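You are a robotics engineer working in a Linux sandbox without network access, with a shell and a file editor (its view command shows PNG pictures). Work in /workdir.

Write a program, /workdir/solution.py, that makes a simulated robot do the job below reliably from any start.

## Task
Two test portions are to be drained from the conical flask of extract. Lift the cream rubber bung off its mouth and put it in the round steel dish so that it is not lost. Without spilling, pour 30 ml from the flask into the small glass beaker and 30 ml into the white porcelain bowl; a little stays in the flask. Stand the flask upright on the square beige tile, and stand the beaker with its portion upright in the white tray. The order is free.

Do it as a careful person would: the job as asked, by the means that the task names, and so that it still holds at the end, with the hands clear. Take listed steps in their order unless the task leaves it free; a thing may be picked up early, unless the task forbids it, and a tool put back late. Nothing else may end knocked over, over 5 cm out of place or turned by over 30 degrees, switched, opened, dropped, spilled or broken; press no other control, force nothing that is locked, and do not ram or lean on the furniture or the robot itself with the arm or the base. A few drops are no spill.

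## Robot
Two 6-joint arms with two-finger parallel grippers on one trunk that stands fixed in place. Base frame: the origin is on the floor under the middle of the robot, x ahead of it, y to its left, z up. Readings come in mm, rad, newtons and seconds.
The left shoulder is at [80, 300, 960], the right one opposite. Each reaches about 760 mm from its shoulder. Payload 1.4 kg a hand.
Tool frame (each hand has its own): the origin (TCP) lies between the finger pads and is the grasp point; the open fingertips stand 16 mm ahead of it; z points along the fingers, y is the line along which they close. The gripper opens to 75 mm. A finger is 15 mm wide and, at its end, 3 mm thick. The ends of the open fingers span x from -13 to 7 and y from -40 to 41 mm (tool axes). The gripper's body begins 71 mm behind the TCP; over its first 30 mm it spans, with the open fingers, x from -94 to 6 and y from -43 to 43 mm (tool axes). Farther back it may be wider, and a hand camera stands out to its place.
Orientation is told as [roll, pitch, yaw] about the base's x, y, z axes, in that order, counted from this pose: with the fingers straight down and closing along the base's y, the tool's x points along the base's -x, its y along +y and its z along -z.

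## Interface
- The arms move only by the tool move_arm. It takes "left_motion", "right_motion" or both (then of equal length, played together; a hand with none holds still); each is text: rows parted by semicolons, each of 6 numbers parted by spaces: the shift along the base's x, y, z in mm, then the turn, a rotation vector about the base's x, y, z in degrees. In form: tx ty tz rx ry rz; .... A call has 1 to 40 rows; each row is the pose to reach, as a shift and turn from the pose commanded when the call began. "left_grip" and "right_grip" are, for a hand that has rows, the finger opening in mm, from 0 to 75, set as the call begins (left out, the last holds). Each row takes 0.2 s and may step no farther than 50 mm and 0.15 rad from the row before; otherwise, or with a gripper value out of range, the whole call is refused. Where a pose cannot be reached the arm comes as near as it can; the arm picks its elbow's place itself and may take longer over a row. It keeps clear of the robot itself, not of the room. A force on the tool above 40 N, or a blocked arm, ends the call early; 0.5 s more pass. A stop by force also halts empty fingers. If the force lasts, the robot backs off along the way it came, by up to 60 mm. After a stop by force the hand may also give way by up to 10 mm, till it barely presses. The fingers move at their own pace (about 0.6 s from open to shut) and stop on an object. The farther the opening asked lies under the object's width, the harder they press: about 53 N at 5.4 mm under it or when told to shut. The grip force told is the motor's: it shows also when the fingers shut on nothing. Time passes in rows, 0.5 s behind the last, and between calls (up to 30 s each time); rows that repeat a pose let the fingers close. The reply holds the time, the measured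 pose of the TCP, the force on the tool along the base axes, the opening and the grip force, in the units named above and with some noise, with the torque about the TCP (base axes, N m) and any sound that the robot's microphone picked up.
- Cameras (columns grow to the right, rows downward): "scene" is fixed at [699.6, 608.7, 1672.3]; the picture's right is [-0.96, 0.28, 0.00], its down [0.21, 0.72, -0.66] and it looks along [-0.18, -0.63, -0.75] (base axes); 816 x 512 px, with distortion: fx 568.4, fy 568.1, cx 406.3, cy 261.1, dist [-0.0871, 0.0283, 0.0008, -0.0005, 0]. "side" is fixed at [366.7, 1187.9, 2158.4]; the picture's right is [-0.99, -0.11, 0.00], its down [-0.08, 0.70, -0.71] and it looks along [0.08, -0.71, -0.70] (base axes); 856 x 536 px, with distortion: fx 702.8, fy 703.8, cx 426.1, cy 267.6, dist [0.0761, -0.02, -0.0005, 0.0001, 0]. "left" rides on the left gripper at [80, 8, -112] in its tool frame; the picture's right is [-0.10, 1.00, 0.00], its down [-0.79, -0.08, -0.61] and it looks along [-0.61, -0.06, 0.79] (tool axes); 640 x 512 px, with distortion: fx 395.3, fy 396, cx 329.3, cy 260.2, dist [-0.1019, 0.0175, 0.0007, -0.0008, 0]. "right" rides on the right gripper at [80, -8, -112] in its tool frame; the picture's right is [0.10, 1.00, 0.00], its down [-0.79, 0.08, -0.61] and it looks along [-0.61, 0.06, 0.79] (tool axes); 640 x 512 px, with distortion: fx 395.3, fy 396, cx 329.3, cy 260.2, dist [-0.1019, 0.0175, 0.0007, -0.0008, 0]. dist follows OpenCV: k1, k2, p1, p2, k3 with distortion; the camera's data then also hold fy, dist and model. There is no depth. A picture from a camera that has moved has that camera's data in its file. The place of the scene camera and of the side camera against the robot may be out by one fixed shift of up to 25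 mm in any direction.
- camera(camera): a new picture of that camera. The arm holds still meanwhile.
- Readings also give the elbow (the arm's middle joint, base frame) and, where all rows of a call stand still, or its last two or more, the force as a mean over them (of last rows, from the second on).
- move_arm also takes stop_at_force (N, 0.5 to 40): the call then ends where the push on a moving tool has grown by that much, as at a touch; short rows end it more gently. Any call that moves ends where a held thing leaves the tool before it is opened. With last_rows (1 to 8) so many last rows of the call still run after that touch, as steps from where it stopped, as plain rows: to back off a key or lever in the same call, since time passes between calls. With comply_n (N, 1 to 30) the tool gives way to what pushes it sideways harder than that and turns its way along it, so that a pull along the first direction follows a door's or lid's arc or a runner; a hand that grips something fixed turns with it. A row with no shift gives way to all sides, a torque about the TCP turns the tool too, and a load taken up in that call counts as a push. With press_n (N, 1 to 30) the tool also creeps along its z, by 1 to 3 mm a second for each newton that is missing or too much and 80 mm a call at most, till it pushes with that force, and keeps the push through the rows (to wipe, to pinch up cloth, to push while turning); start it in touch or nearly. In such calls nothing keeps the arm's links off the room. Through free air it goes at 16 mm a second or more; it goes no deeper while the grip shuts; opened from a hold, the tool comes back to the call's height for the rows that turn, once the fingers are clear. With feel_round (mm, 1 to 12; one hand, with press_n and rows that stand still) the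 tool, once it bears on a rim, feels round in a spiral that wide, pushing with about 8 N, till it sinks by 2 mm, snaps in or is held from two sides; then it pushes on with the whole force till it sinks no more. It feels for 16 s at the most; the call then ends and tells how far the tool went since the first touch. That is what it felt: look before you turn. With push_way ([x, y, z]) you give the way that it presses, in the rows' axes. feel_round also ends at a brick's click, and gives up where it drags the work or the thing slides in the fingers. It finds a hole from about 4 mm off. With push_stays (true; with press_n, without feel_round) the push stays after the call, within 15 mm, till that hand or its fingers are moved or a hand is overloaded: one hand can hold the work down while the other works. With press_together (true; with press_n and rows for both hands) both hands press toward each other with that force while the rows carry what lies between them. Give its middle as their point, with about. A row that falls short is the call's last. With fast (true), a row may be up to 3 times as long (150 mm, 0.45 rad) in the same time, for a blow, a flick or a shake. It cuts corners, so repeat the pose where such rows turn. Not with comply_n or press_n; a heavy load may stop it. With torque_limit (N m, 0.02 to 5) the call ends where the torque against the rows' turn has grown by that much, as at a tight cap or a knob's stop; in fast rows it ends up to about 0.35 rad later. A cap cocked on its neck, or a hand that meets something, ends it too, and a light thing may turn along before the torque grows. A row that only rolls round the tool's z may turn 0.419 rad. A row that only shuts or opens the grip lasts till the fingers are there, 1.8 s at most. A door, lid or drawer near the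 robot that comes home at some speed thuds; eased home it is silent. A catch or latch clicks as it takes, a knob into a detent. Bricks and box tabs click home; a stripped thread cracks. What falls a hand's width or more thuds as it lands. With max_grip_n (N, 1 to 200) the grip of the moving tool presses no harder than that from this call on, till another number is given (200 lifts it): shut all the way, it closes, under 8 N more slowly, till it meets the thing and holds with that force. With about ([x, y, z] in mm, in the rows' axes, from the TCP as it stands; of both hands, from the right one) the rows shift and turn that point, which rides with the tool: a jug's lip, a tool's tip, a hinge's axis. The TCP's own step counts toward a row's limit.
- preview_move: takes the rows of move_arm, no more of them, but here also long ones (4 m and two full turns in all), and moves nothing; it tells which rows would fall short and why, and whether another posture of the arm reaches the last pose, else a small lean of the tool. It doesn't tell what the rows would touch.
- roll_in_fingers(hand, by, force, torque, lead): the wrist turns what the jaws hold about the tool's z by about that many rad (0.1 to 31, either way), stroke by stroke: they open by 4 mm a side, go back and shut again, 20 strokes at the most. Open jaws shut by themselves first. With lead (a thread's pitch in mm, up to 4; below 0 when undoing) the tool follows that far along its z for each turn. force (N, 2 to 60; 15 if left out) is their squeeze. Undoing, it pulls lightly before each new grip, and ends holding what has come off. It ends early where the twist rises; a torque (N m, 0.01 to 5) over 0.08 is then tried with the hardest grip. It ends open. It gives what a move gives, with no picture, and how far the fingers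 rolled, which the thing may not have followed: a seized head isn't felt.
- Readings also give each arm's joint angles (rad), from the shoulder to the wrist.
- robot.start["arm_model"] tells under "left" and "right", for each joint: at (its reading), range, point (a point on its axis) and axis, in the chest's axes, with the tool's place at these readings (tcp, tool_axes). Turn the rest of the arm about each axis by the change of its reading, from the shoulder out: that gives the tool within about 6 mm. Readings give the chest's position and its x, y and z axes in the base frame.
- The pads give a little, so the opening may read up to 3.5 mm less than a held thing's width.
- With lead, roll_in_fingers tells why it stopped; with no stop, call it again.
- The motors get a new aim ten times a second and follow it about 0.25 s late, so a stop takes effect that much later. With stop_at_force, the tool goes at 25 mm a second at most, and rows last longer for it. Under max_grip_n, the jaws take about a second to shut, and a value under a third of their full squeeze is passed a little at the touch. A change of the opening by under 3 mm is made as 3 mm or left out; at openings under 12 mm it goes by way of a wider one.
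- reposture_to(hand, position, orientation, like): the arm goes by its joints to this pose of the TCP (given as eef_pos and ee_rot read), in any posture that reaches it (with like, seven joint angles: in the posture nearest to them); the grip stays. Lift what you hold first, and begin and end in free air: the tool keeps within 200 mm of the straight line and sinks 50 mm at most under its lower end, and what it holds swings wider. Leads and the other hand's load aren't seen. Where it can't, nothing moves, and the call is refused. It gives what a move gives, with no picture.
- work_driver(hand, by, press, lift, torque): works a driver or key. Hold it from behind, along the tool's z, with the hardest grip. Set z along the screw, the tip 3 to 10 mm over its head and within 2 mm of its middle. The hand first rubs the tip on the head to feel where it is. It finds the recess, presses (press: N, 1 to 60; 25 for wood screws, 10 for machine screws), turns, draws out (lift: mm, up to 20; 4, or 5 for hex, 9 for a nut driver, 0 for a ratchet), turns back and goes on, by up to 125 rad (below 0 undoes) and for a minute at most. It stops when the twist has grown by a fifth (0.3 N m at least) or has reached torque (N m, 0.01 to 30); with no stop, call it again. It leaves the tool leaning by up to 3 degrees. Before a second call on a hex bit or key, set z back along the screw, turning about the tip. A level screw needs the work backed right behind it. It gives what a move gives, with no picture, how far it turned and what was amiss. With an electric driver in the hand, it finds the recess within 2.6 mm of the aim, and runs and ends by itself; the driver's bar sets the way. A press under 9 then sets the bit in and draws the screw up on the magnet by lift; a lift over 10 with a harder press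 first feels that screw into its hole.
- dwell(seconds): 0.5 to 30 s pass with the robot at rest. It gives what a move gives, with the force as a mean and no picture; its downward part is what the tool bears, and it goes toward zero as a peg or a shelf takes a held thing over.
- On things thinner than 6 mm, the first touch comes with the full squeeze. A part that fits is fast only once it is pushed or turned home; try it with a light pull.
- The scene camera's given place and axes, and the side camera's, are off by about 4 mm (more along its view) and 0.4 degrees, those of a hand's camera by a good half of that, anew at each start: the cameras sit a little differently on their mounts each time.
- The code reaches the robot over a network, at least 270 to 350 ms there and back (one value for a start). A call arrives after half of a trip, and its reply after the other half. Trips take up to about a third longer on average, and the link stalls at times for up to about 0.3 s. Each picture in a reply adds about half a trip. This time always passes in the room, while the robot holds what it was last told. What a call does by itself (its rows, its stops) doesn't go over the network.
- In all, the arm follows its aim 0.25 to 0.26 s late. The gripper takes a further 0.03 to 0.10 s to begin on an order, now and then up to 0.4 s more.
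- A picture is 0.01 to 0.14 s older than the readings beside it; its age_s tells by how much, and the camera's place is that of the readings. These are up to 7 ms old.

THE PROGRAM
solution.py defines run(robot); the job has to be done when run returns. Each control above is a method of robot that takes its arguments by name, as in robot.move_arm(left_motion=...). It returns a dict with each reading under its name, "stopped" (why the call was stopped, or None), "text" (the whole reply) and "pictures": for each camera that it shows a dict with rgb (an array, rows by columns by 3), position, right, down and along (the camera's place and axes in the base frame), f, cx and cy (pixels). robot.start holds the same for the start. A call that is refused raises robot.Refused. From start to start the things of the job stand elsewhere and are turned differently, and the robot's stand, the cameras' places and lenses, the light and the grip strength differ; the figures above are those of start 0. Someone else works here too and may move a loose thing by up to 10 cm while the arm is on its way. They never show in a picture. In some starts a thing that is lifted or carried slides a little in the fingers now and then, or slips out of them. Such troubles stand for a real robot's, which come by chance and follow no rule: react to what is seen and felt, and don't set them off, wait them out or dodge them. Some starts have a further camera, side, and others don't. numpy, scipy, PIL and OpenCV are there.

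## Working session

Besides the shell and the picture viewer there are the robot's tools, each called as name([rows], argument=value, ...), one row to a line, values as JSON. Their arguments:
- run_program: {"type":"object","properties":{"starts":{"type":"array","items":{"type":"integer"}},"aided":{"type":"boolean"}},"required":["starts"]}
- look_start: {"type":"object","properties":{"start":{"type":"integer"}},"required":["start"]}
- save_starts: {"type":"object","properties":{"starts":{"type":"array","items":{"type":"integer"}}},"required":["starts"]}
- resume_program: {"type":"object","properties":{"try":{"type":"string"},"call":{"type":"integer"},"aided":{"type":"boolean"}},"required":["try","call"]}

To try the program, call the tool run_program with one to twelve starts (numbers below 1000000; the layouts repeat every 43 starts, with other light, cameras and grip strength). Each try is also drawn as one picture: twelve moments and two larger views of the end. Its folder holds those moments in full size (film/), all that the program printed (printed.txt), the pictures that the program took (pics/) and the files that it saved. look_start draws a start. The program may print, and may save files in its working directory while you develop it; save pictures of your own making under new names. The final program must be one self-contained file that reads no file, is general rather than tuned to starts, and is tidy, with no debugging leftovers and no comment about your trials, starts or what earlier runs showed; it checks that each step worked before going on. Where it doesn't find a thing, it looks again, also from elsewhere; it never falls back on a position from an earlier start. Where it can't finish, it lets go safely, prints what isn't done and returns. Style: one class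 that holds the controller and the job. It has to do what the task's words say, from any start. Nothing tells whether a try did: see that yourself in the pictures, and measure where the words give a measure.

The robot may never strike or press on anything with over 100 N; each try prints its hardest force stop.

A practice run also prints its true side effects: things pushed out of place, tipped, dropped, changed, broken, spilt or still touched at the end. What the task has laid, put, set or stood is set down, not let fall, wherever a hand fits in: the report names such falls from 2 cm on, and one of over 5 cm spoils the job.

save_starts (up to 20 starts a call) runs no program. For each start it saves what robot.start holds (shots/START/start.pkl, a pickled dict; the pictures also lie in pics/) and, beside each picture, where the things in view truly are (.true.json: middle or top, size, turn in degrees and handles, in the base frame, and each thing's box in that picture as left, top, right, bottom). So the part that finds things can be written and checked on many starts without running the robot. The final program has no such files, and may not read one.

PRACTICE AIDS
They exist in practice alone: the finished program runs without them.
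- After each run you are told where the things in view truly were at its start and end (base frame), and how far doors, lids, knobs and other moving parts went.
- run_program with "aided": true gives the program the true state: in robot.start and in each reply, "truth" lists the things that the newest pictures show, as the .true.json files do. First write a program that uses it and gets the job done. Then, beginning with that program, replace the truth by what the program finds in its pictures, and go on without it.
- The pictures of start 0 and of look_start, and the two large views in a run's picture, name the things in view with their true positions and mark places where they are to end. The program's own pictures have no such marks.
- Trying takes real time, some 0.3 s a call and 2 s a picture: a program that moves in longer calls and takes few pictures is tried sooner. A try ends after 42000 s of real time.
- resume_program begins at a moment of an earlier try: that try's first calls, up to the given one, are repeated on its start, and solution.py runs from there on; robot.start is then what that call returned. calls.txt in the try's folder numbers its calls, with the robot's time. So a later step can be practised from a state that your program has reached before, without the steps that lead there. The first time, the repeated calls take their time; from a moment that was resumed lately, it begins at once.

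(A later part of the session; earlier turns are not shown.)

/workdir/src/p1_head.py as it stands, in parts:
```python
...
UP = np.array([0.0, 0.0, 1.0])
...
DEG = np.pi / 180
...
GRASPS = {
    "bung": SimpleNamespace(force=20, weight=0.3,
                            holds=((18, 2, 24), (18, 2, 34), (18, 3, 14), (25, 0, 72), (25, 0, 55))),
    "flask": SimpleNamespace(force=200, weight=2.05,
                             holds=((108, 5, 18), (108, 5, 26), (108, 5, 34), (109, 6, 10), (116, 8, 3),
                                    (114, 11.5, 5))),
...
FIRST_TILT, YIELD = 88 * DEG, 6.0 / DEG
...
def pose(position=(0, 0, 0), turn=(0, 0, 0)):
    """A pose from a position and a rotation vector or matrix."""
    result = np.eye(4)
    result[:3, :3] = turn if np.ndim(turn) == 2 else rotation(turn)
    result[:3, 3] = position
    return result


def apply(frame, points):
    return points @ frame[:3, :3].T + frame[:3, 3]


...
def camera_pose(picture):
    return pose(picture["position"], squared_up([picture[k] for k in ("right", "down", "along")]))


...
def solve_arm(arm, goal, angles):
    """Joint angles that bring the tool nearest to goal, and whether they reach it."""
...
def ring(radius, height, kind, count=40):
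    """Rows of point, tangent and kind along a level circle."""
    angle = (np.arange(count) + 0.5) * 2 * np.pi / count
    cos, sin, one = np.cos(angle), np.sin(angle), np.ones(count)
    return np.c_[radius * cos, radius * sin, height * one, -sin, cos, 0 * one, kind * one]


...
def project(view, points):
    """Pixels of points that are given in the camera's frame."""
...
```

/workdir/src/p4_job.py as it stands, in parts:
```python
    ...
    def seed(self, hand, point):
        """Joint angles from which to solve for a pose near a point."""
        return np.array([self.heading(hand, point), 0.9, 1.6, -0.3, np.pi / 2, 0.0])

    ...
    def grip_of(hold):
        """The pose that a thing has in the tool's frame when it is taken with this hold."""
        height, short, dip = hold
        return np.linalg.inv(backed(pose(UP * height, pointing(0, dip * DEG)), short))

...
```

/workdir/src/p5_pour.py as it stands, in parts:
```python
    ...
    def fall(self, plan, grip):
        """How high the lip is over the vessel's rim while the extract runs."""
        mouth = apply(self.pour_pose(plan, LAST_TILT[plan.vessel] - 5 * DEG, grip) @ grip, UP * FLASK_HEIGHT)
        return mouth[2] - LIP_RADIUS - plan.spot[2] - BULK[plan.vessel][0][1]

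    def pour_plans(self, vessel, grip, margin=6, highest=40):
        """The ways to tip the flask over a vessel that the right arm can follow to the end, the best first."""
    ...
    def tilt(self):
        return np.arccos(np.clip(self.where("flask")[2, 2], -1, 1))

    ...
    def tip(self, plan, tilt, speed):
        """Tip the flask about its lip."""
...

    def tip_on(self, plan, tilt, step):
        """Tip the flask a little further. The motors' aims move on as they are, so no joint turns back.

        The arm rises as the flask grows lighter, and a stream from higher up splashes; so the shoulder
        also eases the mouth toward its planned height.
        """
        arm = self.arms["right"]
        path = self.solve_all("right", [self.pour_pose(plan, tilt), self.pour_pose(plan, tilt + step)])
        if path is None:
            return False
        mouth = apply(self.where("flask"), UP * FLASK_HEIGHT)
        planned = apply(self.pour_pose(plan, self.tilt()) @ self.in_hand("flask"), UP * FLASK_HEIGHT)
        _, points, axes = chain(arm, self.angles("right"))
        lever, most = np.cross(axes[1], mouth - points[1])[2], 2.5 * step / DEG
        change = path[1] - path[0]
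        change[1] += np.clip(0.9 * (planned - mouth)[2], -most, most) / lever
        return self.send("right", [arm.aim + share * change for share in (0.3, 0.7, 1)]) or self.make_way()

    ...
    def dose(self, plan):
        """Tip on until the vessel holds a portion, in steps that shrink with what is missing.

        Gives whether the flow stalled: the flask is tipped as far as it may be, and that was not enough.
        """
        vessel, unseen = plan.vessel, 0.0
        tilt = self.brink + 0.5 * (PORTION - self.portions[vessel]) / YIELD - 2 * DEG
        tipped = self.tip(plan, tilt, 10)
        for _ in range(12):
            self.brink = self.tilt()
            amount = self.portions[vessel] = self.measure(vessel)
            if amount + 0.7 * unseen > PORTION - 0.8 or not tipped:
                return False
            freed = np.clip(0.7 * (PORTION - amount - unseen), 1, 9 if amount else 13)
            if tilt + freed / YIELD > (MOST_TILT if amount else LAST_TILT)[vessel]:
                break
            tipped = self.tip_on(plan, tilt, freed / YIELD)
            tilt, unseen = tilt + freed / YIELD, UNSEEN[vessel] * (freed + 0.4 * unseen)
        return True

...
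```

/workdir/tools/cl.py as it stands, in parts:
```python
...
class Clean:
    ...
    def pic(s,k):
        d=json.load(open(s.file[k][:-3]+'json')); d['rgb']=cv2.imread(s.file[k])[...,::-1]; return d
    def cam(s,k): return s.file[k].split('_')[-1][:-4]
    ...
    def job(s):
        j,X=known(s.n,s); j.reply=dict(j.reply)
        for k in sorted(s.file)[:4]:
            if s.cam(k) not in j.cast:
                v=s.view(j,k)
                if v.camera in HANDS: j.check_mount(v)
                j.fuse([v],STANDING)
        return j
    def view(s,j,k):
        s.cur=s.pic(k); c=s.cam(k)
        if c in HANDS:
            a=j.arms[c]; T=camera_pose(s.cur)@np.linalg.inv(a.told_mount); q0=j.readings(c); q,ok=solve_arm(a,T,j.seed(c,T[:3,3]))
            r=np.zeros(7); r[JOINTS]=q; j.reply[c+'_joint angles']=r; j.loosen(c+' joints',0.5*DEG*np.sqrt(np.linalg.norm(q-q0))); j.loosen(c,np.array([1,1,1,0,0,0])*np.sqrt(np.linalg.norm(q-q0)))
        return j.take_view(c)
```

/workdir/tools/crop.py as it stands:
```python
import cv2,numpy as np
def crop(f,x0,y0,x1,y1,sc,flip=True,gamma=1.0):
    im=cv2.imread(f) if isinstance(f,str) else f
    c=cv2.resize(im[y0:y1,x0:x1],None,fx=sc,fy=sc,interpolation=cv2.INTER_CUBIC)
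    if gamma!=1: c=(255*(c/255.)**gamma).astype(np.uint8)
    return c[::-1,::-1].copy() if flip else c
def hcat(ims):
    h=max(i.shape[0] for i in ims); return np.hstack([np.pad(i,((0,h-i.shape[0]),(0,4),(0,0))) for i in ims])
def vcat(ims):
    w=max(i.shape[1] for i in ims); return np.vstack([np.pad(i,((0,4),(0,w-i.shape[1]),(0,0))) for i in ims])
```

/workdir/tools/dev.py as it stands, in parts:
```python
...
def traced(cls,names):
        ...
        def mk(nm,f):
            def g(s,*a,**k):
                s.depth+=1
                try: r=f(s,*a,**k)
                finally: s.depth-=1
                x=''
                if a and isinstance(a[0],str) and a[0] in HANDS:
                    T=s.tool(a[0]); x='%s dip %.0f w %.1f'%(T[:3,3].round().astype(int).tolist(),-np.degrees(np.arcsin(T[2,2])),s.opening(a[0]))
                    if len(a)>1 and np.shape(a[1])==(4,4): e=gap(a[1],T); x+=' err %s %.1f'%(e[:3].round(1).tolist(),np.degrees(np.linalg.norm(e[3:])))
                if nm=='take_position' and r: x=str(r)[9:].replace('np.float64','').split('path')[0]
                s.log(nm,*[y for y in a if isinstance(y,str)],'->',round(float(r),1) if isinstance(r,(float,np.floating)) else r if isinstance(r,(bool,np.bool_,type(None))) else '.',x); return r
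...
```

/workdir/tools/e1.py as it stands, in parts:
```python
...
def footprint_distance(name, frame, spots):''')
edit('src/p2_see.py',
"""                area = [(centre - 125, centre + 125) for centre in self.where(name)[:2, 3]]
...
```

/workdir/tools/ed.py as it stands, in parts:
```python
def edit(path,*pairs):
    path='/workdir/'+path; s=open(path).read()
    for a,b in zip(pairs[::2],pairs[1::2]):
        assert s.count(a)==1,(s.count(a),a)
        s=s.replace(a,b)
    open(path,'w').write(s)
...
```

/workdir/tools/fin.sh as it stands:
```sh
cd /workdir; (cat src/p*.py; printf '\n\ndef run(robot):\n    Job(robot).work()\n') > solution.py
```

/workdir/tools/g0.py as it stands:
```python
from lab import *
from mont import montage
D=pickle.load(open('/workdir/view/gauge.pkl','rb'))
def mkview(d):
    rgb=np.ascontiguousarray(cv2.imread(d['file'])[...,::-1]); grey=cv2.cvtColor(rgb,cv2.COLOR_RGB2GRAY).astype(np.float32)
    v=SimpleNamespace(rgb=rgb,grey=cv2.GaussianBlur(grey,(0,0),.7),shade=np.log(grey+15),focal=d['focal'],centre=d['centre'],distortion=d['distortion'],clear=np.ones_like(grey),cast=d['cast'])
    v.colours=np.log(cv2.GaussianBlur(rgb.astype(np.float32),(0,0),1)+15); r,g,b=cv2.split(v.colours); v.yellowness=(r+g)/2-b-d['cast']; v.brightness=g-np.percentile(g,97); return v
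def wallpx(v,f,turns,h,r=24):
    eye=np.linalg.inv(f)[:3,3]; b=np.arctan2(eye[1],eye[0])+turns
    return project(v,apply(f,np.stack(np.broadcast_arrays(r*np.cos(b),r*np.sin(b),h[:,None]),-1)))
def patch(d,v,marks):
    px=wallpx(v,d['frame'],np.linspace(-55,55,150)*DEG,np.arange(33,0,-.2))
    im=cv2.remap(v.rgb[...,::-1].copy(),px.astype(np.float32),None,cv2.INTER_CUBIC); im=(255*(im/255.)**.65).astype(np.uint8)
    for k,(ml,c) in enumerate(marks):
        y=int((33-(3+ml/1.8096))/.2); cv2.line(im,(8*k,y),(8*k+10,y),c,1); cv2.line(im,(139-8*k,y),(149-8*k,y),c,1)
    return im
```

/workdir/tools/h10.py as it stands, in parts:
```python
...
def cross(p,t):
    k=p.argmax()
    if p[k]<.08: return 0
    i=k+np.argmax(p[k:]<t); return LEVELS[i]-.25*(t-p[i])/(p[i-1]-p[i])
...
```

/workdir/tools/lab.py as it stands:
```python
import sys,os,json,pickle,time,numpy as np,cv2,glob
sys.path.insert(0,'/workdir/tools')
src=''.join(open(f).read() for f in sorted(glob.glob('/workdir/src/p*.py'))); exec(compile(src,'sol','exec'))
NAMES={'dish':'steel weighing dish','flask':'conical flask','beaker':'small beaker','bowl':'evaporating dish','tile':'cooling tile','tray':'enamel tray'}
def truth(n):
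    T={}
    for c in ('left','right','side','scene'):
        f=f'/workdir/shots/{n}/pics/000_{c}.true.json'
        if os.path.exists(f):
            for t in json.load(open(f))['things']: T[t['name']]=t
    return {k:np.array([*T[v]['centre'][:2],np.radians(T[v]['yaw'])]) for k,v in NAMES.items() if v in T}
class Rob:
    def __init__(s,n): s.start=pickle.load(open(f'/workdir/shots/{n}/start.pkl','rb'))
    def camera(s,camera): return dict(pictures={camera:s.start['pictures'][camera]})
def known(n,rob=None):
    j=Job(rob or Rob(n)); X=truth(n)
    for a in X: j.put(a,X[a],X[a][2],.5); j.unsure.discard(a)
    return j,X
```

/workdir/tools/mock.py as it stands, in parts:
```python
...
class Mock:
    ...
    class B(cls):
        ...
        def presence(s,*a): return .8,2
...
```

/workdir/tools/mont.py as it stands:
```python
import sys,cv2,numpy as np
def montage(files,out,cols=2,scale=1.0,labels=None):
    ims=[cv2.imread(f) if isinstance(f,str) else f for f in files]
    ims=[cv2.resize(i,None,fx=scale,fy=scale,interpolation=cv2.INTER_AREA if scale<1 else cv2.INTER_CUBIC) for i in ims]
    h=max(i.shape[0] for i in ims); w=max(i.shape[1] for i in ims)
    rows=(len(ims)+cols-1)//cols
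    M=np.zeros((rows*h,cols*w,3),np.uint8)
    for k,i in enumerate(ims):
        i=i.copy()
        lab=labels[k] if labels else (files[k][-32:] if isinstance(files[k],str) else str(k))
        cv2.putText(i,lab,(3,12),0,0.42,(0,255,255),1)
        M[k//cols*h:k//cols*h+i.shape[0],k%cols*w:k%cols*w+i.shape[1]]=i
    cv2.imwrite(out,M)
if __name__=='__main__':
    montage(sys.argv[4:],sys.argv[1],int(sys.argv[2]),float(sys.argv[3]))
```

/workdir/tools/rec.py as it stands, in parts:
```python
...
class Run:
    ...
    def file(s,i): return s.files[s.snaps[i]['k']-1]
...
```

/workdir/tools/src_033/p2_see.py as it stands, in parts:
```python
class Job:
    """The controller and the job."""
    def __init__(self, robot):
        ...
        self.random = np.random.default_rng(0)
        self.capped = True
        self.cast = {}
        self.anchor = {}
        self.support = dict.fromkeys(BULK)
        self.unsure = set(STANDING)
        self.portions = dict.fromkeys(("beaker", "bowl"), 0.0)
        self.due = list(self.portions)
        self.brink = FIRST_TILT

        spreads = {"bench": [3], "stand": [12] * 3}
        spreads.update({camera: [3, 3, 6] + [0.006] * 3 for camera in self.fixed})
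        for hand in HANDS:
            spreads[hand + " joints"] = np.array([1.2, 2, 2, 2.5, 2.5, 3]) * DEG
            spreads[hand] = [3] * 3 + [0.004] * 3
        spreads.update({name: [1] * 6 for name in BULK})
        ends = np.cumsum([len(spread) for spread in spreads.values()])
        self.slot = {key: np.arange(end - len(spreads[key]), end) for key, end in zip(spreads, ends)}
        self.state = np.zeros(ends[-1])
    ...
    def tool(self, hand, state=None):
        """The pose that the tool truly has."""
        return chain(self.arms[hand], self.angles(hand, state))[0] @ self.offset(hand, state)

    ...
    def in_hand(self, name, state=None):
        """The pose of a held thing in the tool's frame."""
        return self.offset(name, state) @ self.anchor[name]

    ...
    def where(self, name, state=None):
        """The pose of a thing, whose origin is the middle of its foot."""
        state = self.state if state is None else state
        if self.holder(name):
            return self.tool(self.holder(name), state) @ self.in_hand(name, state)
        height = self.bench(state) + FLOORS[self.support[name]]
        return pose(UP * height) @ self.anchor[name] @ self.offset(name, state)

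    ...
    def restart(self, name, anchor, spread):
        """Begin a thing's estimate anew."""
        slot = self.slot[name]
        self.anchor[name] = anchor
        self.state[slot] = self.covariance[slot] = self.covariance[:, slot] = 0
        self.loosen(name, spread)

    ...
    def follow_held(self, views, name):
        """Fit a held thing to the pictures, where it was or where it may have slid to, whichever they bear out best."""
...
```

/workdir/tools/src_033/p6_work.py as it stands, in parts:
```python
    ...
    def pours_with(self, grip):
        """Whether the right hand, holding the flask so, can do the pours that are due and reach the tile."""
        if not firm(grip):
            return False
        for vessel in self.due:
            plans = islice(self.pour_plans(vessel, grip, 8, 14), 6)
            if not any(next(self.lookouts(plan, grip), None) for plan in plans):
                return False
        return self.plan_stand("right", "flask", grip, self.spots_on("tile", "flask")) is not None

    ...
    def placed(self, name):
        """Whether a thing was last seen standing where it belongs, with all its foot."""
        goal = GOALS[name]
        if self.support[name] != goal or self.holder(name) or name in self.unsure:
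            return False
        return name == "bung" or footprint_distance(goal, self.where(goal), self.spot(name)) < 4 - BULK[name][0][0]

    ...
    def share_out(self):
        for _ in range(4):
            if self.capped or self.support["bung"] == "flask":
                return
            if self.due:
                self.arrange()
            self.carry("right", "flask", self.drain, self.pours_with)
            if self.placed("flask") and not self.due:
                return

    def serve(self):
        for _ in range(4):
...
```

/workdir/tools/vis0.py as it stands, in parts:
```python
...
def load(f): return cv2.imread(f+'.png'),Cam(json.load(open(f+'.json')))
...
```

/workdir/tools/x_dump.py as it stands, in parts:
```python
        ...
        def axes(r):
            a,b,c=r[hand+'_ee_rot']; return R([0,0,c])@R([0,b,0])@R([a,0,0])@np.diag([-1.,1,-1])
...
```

```bash
cd /workdir/tools; export OMP_NUM_THREADS=1 OPENBLAS_NUM_THREADS=1; cat > h34.py <<'E'
from g0 import *
from cl import Clean
H=pickle.load(open('/workdir/view/heads.pkl','rb')); ims=[];labs=[]
for arg in sys.argv[1:]:
    run,n=arg.split(','); w=f'{run}_start{n}'; c=Clean(run,int(n))
    D=pickle.load(open('/workdir/view/gauge%s.pkl'%run,'rb')); d=[d for d in D if d['name']==w and d['ves']=='beaker'][0]
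    head,az,ks=H[w,'beaker']; v=SimpleNamespace(**d); E=camera_pose(json.load(open(d['file'][:-3]+'json')))
    f=d['frame']; B=E@f; f=f@pose(turn=UP*(head-np.arctan2(B[1,0],B[0,0])))
    j=Job(c); a=j.arms['right']
    for k in ks:
        T=camera_pose(c.pic(k))@np.linalg.inv(a.told_mount); print(n,k,T[:3,3].round(),solve_arm(a,T,j.seed('right',T[:3,3]))[0].round(2))
    print(a.limits.T.round(2))
    for k,t,h in ((ks[1]-1,78,36.6),(int(d['tag'].split()[0]),91,11)):
        p=project(v,apply(f,UP*95)); z=3; W,Hh=130,130
        im=cv2.imread(c.file[k]); im=cv2.resize(cv2.getRectSubPix(im,(W,Hh),(float(p[0]),float(p[1]))),None,fx=z,fy=z,interpolation=cv2.INTER_CUBIC); im=(255*(im/255.)**.6).astype(np.uint8)
        to=lambda X:((project(v,apply(f,np.array(X,float)))-p+[W/2,Hh/2])*z-.5).round().astype(int)
        M=pose([-12,0,72+h],[0,t*DEG,0])@pose([-16.5,0,-1.2])
        for q in to(apply(M,ring(18.3,0,0,24)[:,:3])): cv2.circle(im,tuple(map(int,q)),1,(0,0,255),-1)
        ims.append(im[::-1,::-1].copy()); labs.append('%s %d'%(w,k))
    ims.append(cv2.resize(cv2.imread(c.file[ks[1]])[::-1,::-1],(487,390))[:,48:438].copy()); labs.append('')
montage(ims,'/workdir/view/a.png',3,1,labs)
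E
python h34.py 033,65978 031,44852; python m1.py 65978
```

```text
65978 136 [693.  27. 969.] [ 0.56  1.03  0.9  -0.02  1.69 -1.03]
65978 141 [690.  25. 914.] [ 0.6   1.12  0.97 -0.15  1.84 -1.27]
[[-2.55 -1.51  0.38 -1.51  0.06 -2.03]
 [ 2.99  2.03  3.02  1.51  3.08  2.03]]
44852 84 [650.  41. 963.] [ 0.65  0.96  0.97  0.09  1.88 -1.05]
44852 89 [649.  41. 917.] [ 0.69  1.05  1.07 -0.13  2.02 -1.3 ]
[[-2.55 -1.51  0.38 -1.51  0.06 -2.03]
 [ 2.99  2.03  3.02  1.51  3.08  2.03]]
65978 (116,8,3) Rfl>[735, -14] arr11s Rbu>dish arr1s (109,6,10) be(70,12,11|d379 e37 f0.12) bo(50,55,8|d319 e47 f0.06) Rfl>tile Lbe>tray done, with 30 ml in the beaker and 29 ml in the bowl  sim 347 real 19
```

View /workdir/view/a.png

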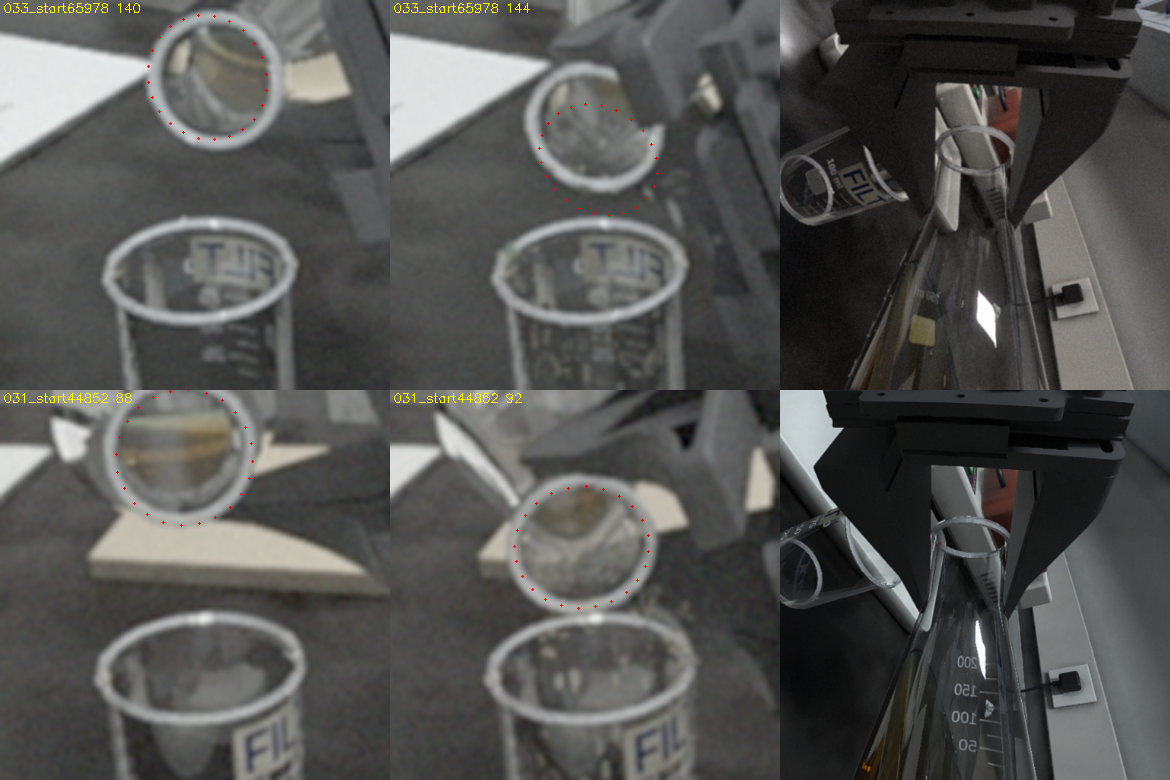

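```bash
cd /workdir/tools; export OMP_NUM_THREADS=1 OPENBLAS_NUM_THREADS=1; (python m1.py $(seq 0 2 42) > /tmp/ma.txt & python m1.py $(seq 1 2 41) > /tmp/mb.txt; wait); sort -n /tmp/ma.txt /tmp/mb.txt > /tmp/m14.txt; sed -e 's/done, with/OK/; s/ ml in the beaker and//; s/ ml in the bowl//; s/Rfl>tile Lbe>tray//; s/|d[0-9]* e[0-9]*//g' /tmp/m14.txt
```

```text
 0 Rbu>dish arr0s (108,5,18) be(50,25,8 f0.16) bo(50,55,7 f0.09)  OK 30 29  sim 295 real 5
 1 Rbu>dish arr0s (108,5,18) be(40,40,6 f0.14) bo(50,55,7 f0.06)  OK 29 29  sim 299 real 4
 2 Lbu>dish arr0s (116,8,3) be(40,25,6 f0.09) bo(50,55,7 f0.09)  OK 30 29  sim 305 real 5
 3 Rbu>dish arr0s (108,5,18) be(70,12,14 f0.09) bo(50,55,7 f0.06)  OK 30 29  sim 294 real 4
 4 Rbu>dish arr1s (108,5,26) be(40,55,7 f0.12) bo(40,55,6 f0.27)  OK 30 29  sim 300 real 7
 5 Rbu>dish arr1s (116,8,3) be(70,12,10 f0.12) bo(50,55,7 f0.06)  OK 30 29  sim 295 real 6
 6 Rbu>dish arr0s (108,5,26) be(60,12,12 f0.16) bo(50,55,10 f0.21)  OK 30 29  sim 295 real 5
 7 Rbu>dish arr0s (108,5,26) be(50,25,10 f0.16) bo(40,55,11 f0.27)  OK 30 29  sim 292 real 5
 8 Rbu>dish arr1s (108,5,18) be(40,55,6 f0.09) bo(50,55,7 f0.09)  OK 30 29  sim 297 real 7
 9 Rbu>dish arr0s (108,5,18) be(40,40,6 f0.09) bo(50,55,7 f0.06)  OK 29 29  sim 301 real 3
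10 Rbu>dish arr0s (108,5,18) be(40,55,6 f0.06) bo(50,55,7 f0.06)  OK 30 29  sim 298 real 3
11 (108,5,18) Lfl>[683, 59] arr7s Rbu>dish arr1s (108,5,18) be(40,55,6 f0.06) bo(60,55,10 f0.06)  OK 30 29  sim 344 real 14
12 Lbu>dish Lbe>[530, 85] (108,5,18) Lfl>[732, 9] arr9s (109,6,10) be(40,40,6 f0.09) bo(50,55,8 f0.12)  OK 29 29  sim 392 real 15
13 (114,11.5,5) Rfl>[744, 0] arr17s Rbu>dish arr0s (109,6,10) be(50,40,6 f0.06) bo(60,40,8 f0.16)  only the fingertips reach the flask; taking it anew OK 30 29  sim 340 real 23
14 Rbu>dish arr0s (108,5,26) be(60,25,13 f0.09) bo(50,40,10 f0.27)  OK 30 29  sim 297 real 5
15 Rbu>dish arr0s (108,5,18) be(50,25,8 f0.14) bo(50,40,7 f0.09)  OK 30 30  sim 301 real 4
16 (116,8,3) Rfl>[735, -13] arr12s Rbu>dish arr1s (109,6,10) be(70,12,11 f0.12) bo(50,55,8 f0.06)  OK 30 30  sim 352 real 20
17 Rbu>dish arr0s (108,5,26) be(40,55,7 f0.09) bo(40,55,6 f0.32)  OK 30 29  sim 303 real 5
18 Rbu>dish arr0s (108,5,18) be(60,12,10 f0.09) bo(50,40,7 f0.09)  OK 30 29  sim 294 real 4
19 Rbu>dish arr0s (108,5,26) be(40,55,7 f0.09) bo(40,55,6 f0.22)  OK 30 29  sim 302 real 4
20 Rbu>dish arr0s (108,5,18) be(60,25,10 f0.09) bo(50,55,7 f0.06)  OK 30 29  sim 295 real 3
21 Rbu>dish arr0s (108,5,26) be(40,40,7 f0.16) bo(50,55,10 f0.24)  OK 30 29  sim 297 real 5
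22 Rbu>dish arr0s (108,5,26) be(40,40,7 f0.12) bo(50,55,10 f0.09)  OK 29 29  sim 299 real 5
23 Lbe>[580, 135] (108,5,18) Lfl>[708, 34] arr14s Rbu>dish arr0s (108,5,18) be(60,12,10 f0.14) bo(50,55,7 f0.09)  OK 30 29  sim 381 real 19
24 Rbu>dish arr0s (108,5,18) be(60,25,10 f0.09) bo(50,55,7 f0.06)  OK 30 29  sim 296 real 4
25 Lbe>[705, 60] (116,8,3) Lfl>[735, -42] arr19s Rbu>dish arr1s (116,8,3) be(70,12,10 f0.14) bo(40,55,6 f0.09)  OK 30 30  sim 400 real 28
26 (109,6,10) Rfl>[732, -14] arr8s Rbu>dish arr1s (108,5,18) be(70,12,14 f0.14) bo(50,40,7 f0.09)  OK 30 29  sim 343 real 15
27 Rbu>dish arr0s (108,5,26) be(40,55,7 f0.09) bo(50,40,10 f0.19)  OK 30 29  sim 301 real 6
28 (108,5,18) Lfl>[708, 9] arr5s Rbu>dish arr0s (108,5,26) be(50,40,10 f0.12) bo(40,55,6 f0.27)  OK 30 29  sim 341 real 10
29 Rbu>dish arr0s (108,5,18) be(40,40,6 f0.14) bo(50,55,7 f0.09)  OK 30 29  sim 299 real 6
30 (116,8,3) Rfl>[711, -13] arr6s Rbu>dish arr0s (108,5,18) be(40,40,6 f0.14) bo(50,40,7 f0.09)  OK 29 29  sim 343 real 12
31 Lbu>dish (108,5,18) Lfl>[657, 134] arr8s (109,6,10) be(70,12,11 f0.03) bo(50,25,8 f0.06)  OK 30 29  sim 347 real 14
32 Rbu>dish arr0s (109,6,10) be(50,40,6 f0.09) bo(50,40,8 f0.12)  OK 30 29  sim 298 real 6
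33 (109,6,10) Lfl>[707, 9] arr4s Rbu>dish arr0s (108,5,18) be(50,25,8 f0.09) bo(50,55,7 f0.09)  OK 30 29  sim 343 real 8
34 Rbu>dish arr0s (108,5,18) be(40,40,6 f0.12) bo(50,55,7 f0.06)  OK 30 29  sim 298 real 3
35 Lbe>[604, 110] (109,6,10) Lfl>[531, -92] arr22s Rbu>dish arr1s (108,5,18) be(70,12,14 f0.09) bo(50,40,7 f0.27)  OK 30 29  sim 383 real 31
36 Rbu>dish arr0s (108,5,26) be(40,40,7 f0.16) bo(50,55,10 f0.09)  OK 30 29  sim 297 real 4
37 Rbu>dish arr0s (108,5,26) be(40,55,7 f0.12) bo(50,55,10 f0.19)  OK 30 29  sim 300 real 5
38 Lbu>dish (108,5,18) Lfl>[681, 85] arr7s (108,5,18) be(60,12,10 f0.16) bo(60,40,10 f0.09)  OK 30 29  sim 343 real 13
39 Rbu>dish arr0s (108,5,18) be(40,40,6 f0.14) bo(50,55,7 f0.06)  OK 29 29  sim 300 real 3
40 Lbe>[580, 60] (116,8,3) Lfl>[686, 83] arr29s Rbu>dish arr0s (108,5,18) be(50,40,8 f0.09) bo(50,55,7 f0.09)  OK 30 29  sim 388 real 36
41 Rbu>dish arr0s (108,5,26) be(50,25,10 f0.16) bo(50,55,10 f0.09)  OK 30 29  sim 293 real 4
42 Lbu>dish arr0s (116,8,3) be(60,25,10 f0.09) bo(40,55,6 f0.06)  OK 30 29  sim 303 real 4
```

```bash
cd /workdir/tools; export OMP_NUM_THREADS=1 OPENBLAS_NUM_THREADS=1; cat > h35.py <<'E'
from cl import *
H=pickle.load(open('/workdir/view/heads.pkl','rb'))
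for arg in sys.argv[1:]:
    run,n,hi=arg.split(','); c=Clean(run,int(n)); j=c.job(); head,az,ks=H[f'{run}_start{n}','beaker']; a=j.arms['right']; j.capped=False
    a.held='flask'; a.grip=j.grip_of(GRASPS['flask'].holds[int(hi)]); j.restart('flask',a.grip,[2,.5,2,.01,.05,.01])
    K=[k for k in c.file if k<=ks[1] and c.cam(k)=='right'][-5:]
    for k in K:
        v=c.view(j,k); j.follow_held([v],'flask'); g=j.in_hand('flask'); I=np.linalg.inv(g)
        print(n,k,'tcp',I[:3,3].round(1),'dip %.1f'%(-np.arcsin(I[2,2])/DEG),'tool dip %.0f'%(-np.arcsin(j.tool('right')[2,2])/DEG),'tilt %.0f pres %.2f'%(j.tilt()/DEG,j.presence([v],'flask')[0]),[round(j.fall(SimpleNamespace(vessel='beaker',spot=np.zeros(3),heading=0,side=s*DEG,rise=0),g),1) for s in (50,60,70)])
    F=j.where('flask'); print('side %.0f'%(np.arctan2(-F[2,1],-F[2,0])/DEG))
E
python h35.py 033,65978,3 031,44852,0 033,3501,0 033,74954,0 | sed 's/np.float64//g'
sed 's/pour_plans(vessel, grip, 8, 14)/pour_plans(vessel, grip, 8, 12)/' -i ../src/p6_work.py; (python m1.py 3 6 14 16 & python m1.py 26 35 31; wait) | sed -e 's/done, with/OK/; s/ ml in the beaker and//; s/ ml in the bowl//; s/Rfl>tile Lbe>tray//; s/|d[0-9]* e[0-9]*//g'
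```

```text
65978 121 tcp [ -5.9   0.  110. ] dip 10.0 tool dip 10 tilt 1 pres 0.09 [(6.5), (8.5), (11.7)]
65978 126 tcp [ -2.    0.  108.3] dip 8.8 tool dip 8 tilt 1 pres 0.37 [(7.8), (10.1), (12.7)]
65978 131 tcp [ -1.1   0.  108.7] dip 9.0 tool dip 8 tilt 1 pres 0.40 [(8.4), (10.6), (13.0)]
65978 136 tcp [ -1.1   0.  108.8] dip 10.1 tool dip 20 tilt 60 pres 0.34 [(8.8), (10.9), (13.4)]
65978 141 tcp [ -1.1   0.  108.9] dip 9.5 tool dip 21 tilt 77 pres 0.42 [(8.7), (10.8), (13.4)]
side 70
44852 69 tcp [ -5.   -0.  109.9] dip 19.1 tool dip 18 tilt 1 pres 0.40 [(8.3), (10.5), (14.2)]
44852 74 tcp [ -5.8   0.  109.4] dip 18.9 tool dip 17 tilt 2 pres 0.58 [(7.8), (10.0), (13.8)]
44852 79 tcp [ -6.2   0.  109.1] dip 18.7 tool dip 17 tilt 2 pres 0.60 [(7.5), (9.8), (13.6)]
44852 84 tcp [-6.500e+00  1.000e-01  1.087e+02] dip 17.4 tool dip 25 tilt 62 pres 0.55 [(7.0), (9.4), (13.2)]
44852 89 tcp [-6.700e+00  1.000e-01  1.084e+02] dip 17.3 tool dip 22 tilt 78 pres 0.56 [(6.8), (9.3), (13.0)]
side 71
3501 131 tcp [-5.800e+00 -1.000e-01  1.081e+02] dip 19.5 tool dip 18 tilt 2 pres 0.64 [(7.8), (10.1), (14.0)]
3501 136 tcp [-5.70e+00 -1.00e-01  1.08e+02] dip 20.1 tool dip 18 tilt 3 pres 0.43 [(8.0), (10.2), (14.1)]
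3501 141 tcp [ -5.1  -0.  108.2] dip 20.1 tool dip 18 tilt 3 pres 0.45 [(8.4), (10.5), (14.3)]
3501 146 tcp [ -5.2  -0.  108.2] dip 18.7 tool dip 34 tilt 61 pres 0.52 [(8.1), (10.2), (14.0)]
3501 151 tcp [ -4.4  -0.  108.8] dip 17.5 tool dip 32 tilt 77 pres 0.59 [(8.4), (10.5), (14.1)]
side 60
74954 152 tcp [-7.200e+00  1.000e-01  1.172e+02] dip 4.2 tool dip 3 tilt 1 pres 0.50 [(10.2), (11.1), (11.2)]
74954 157 tcp [-7.10e+00  1.00e-01  1.17e+02] dip 3.8 tool dip 1 tilt 3 pres 0.26 [(10.2), (11.1), (11.2)]
74954 162 tcp [-7.10e+00  1.00e-01  1.17e+02] dip 3.8 tool dip 1 tilt 3 pres 0.27 [(10.2), (11.1), (11.2)]
74954 167 tcp [-6.900e+00  1.000e-01  1.168e+02] dip 5.2 tool dip 17 tilt 61 pres 0.20 [(10.4), (11.2), (11.3)]
74954 172 tcp [-7.100e+00  1.000e-01  1.165e+02] dip 5.6 tool dip 19 tilt 76 pres 0.37 [(10.3), (11.1), (11.2)]
side 72
 3 Rbu>dish arr1s (109,6,10) be(60,25,8 f0.09) bo(40,55,6 f0.09)  OK 30 30  sim 299 real 5
 6 Rbu>dish arr0s (108,5,18) be(60,25,10 f0.09) bo(50,55,7 f0.19)  OK 30 29  sim 296 real 5
26 (109,6,10) Rfl>[732, -14] arr7s Rbu>dish arr0s (109,6,10) be(60,25,8 f0.12) bo(40,55,6 f0.16)  OK 30 30  sim 350 real 13
14 Rbu>dish arr0s (108,5,18) be(50,25,8 f0.14) bo(50,55,7 f0.09)  OK 30 29  sim 294 real 4
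16 (116,8,3) Rfl>[735, -13] arr11s Rbu>dish arr1s (109,6,10) be(70,12,11 f0.12) bo(50,55,8 f0.06)  OK 30 30  sim 352 real 18
35 Lbe>[604, 110] (109,6,10) Lfl>[531, -92] arr21s Rbu>dish arr1s (109,6,10) be(60,25,8 f0.09) bo(60,40,8 f0.19)  OK 30 29  sim 386 real 30
31 Lbu>dish (108,5,18) Lfl>[657, 134] arr8s (109,6,10) be(70,12,11 f0.03) bo(50,25,8 f0.06)  OK 30 29  sim 347 real 13
```

```bash
cd /workdir/tools; export OMP_NUM_THREADS=1 OPENBLAS_NUM_THREADS=1; python - <<'E'
from ed import *
edit('src/p5_pour.py','def tip_on(self, plan, tilt, step):','def tip_on(self, plan, tilt, step, ease):',
'''        The arm rises as the flask grows lighter, and a stream from higher up splashes; so the shoulder
        also eases the mouth toward its planned height.
''','''        The arm rises as the flask grows lighter, and a stream from higher up splashes; so the shoulder
        also eases the mouth toward its planned height, by so many mm at the most.
''',
'''        lever, most = np.cross(axes[1], mouth - points[1])[2], 2.5 * step / DEG
''','',
'np.clip(0.9 * (planned - mouth)[2], -most, most) / lever','np.clip(0.9 * (planned - mouth)[2], -ease, ease / 2) / np.cross(axes[1], mouth - points[1])[2]',
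'tipped = self.tip(plan, tilt, 10)\n','tipped = self.tip(plan, tilt, 10) and self.tip_on(plan, tilt, 0, 7)\n',
'tipped = self.tip_on(plan, tilt, freed / YIELD)','tipped = self.tip_on(plan, tilt, freed / YIELD, 0.4 * freed)')
edit('src/p6_work.py','pour_plans(vessel, grip, 8, 12)','pour_plans(vessel, grip, 8, self.highest_fall)',
'''            if self.placed("flask") and not self.due:
                return
''','''            if self.placed("flask") and not self.due:
                return
            self.highest_fall += 2
''')
edit('src/p2_see.py','''        self.brink = FIRST_TILT
''','''        self.brink = FIRST_TILT
        self.highest_fall = 12.0
''')
E
(python m12.py 16,no 30,beaker & python m12.py 3,no 1,no; wait)
(python m1.py $(seq 0 2 42) > /tmp/ma.txt & python m1.py $(seq 1 2 41) > /tmp/mb.txt; wait); sort -n /tmp/ma.txt /tmp/mb.txt > /tmp/m12.txt; f(){ sed -e 's/ arr[0-9]*s//g; s/done, with.*/OK/; s/Rfl>tile Lbe>tray//; s/|d[0-9]* e[0-9]*//g' $1; }; diff <(f /tmp/m14.txt) <(f /tmp/m12.txt) | grep '^>'; grep -c "done, with" /tmp/m12.txt; grep -v "done, with" /tmp/m12.txt
```

```text
3,no PICK bung PICK flask 88.7:0ml(14,9) 90.9:10ml(13,8) 93.1:20ml(13,9) 94.3:27ml(12,10) 94.7:29ml(12,10) 94.9:30ml(12,10) R30 95.7:4ml(18,9) 97.2:12ml(17,8) 98.8:19ml(17,8) 99.3:22ml(17,8) 99.9:25ml(17,7) 100.2:26ml(17,7) 100.4:28ml(17,6) 100.6:28ml(17,6) 100.7:29ml(17,7) R29 PICK beaker done, with 30 ml in the beaker and 29 ml in the bowl

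1,no PICK bung PICK flask 88.7:0ml(14,6) 90.8:9ml(13,7) 92.9:19ml(12,8) 94.2:26ml(12,8) 94.7:29ml(12,7) 94.9:30ml(12,7) R30 95.7:4ml(18,9) 97.3:12ml(18,9) 98.8:19ml(17,8) 99.4:22ml(17,8) 99.9:25ml(17,7) 100.2:26ml(17,8) 100.5:28ml(17,7) 100.6:28ml(17,7) 100.8:29ml(17,7) R29 PICK beaker done, with 30 ml in the beaker and 29 ml in the bowl

16,no PICK flask PICK bung PICK flask 88.7:0ml(14,11) 90.8:9ml(13,11) 93.0:20ml(12,13) 94.2:26ml(12,13) 94.7:29ml(12,14) 94.9:30ml(12,13) R30 95.7:4ml(18,10) 97.3:12ml(17,10) 98.8:20ml(17,9) 99.4:22ml(17,9) 99.9:25ml(17,8) 100.2:26ml(17,8) 100.4:28ml(17,8) 100.6:28ml(17,7) 100.8:29ml(17,8) R29 PICK beaker done, with 30 ml in the beaker and 29 ml in the bowl

30,beaker PICK flask PICK bung PICK flask 88.7:0ml(14,6) 90.8:0ml(13,8) 92.8:0ml(12,7) 94.9:0ml(11,6) 97.1:0ml(10,7) R0 PICK flask 91.7:14ml(13,6) 94.0:25ml(12,8) 94.7:28ml(12,8) 94.9:30ml(12,8) R30 95.7:4ml(18,8) 97.2:12ml(17,8) 98.8:19ml(17,8) 99.3:22ml(17,8) 99.9:25ml(17,7) 100.2:26ml(17,7) 100.5:28ml(17,7) 100.6:28ml(17,7) 100.8:29ml(17,7) R29 PICK beaker too little ran out of the flask; taking it anew
done, with 30 ml in the beaker and 29 ml in the bowl

>  3 Rbu>dish (109,6,10) be(60,25,8 f0.09) bo(40,55,6 f0.09)  OK
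>  6 Rbu>dish (108,5,18) be(60,25,10 f0.09) bo(50,55,7 f0.19)  OK
> 13 (114,11.5,5) Rfl>[744, 0] Rbu>dish (116,8,3) be(40,40,7 f0.09) bo(60,25,8 f0.19)  only the fingertips reach the flask; taking it anew OK
> 14 Rbu>dish (108,5,18) be(50,25,8 f0.14) bo(50,55,7 f0.09)  OK
> 26 (109,6,10) Rfl>[732, -14] Rbu>dish (109,6,10) be(60,25,8 f0.12) bo(40,55,6 f0.16)  OK
> 35 Lbe>[604, 110] (109,6,10) Lfl>[531, -92] Rbu>dish (109,6,10) be(60,25,8 f0.09) bo(60,40,8 f0.19)  OK
43
```

```bash
cd /workdir; bash tools/fin.sh; python -c "import solution" && awk 'length>120' solution.py | wc -l; python -m pyflakes solution.py 2>/dev/null; cp -r src tools/src_035; cp solution.py tools/solution_035.py; python - <<'E'
import random,os
used={int(d.split('start')[1]) for d in os.listdir('runs')}|{int(d) for d in os.listdir('shots')}
L=[];lay=set()
while len(L)<10:
    n=random.randrange(1000,100000)
    if n not in used and n%43 not in lay: L.append(n); lay.add(n%43)
print(L,[n%43 for n in L])
E
```

```text
0
[9412, 68971, 4645, 37299, 59867, 52301, 71134, 69133, 63843, 14815] [38, 42, 1, 18, 11, 13, 12, 32, 31, 23]
```

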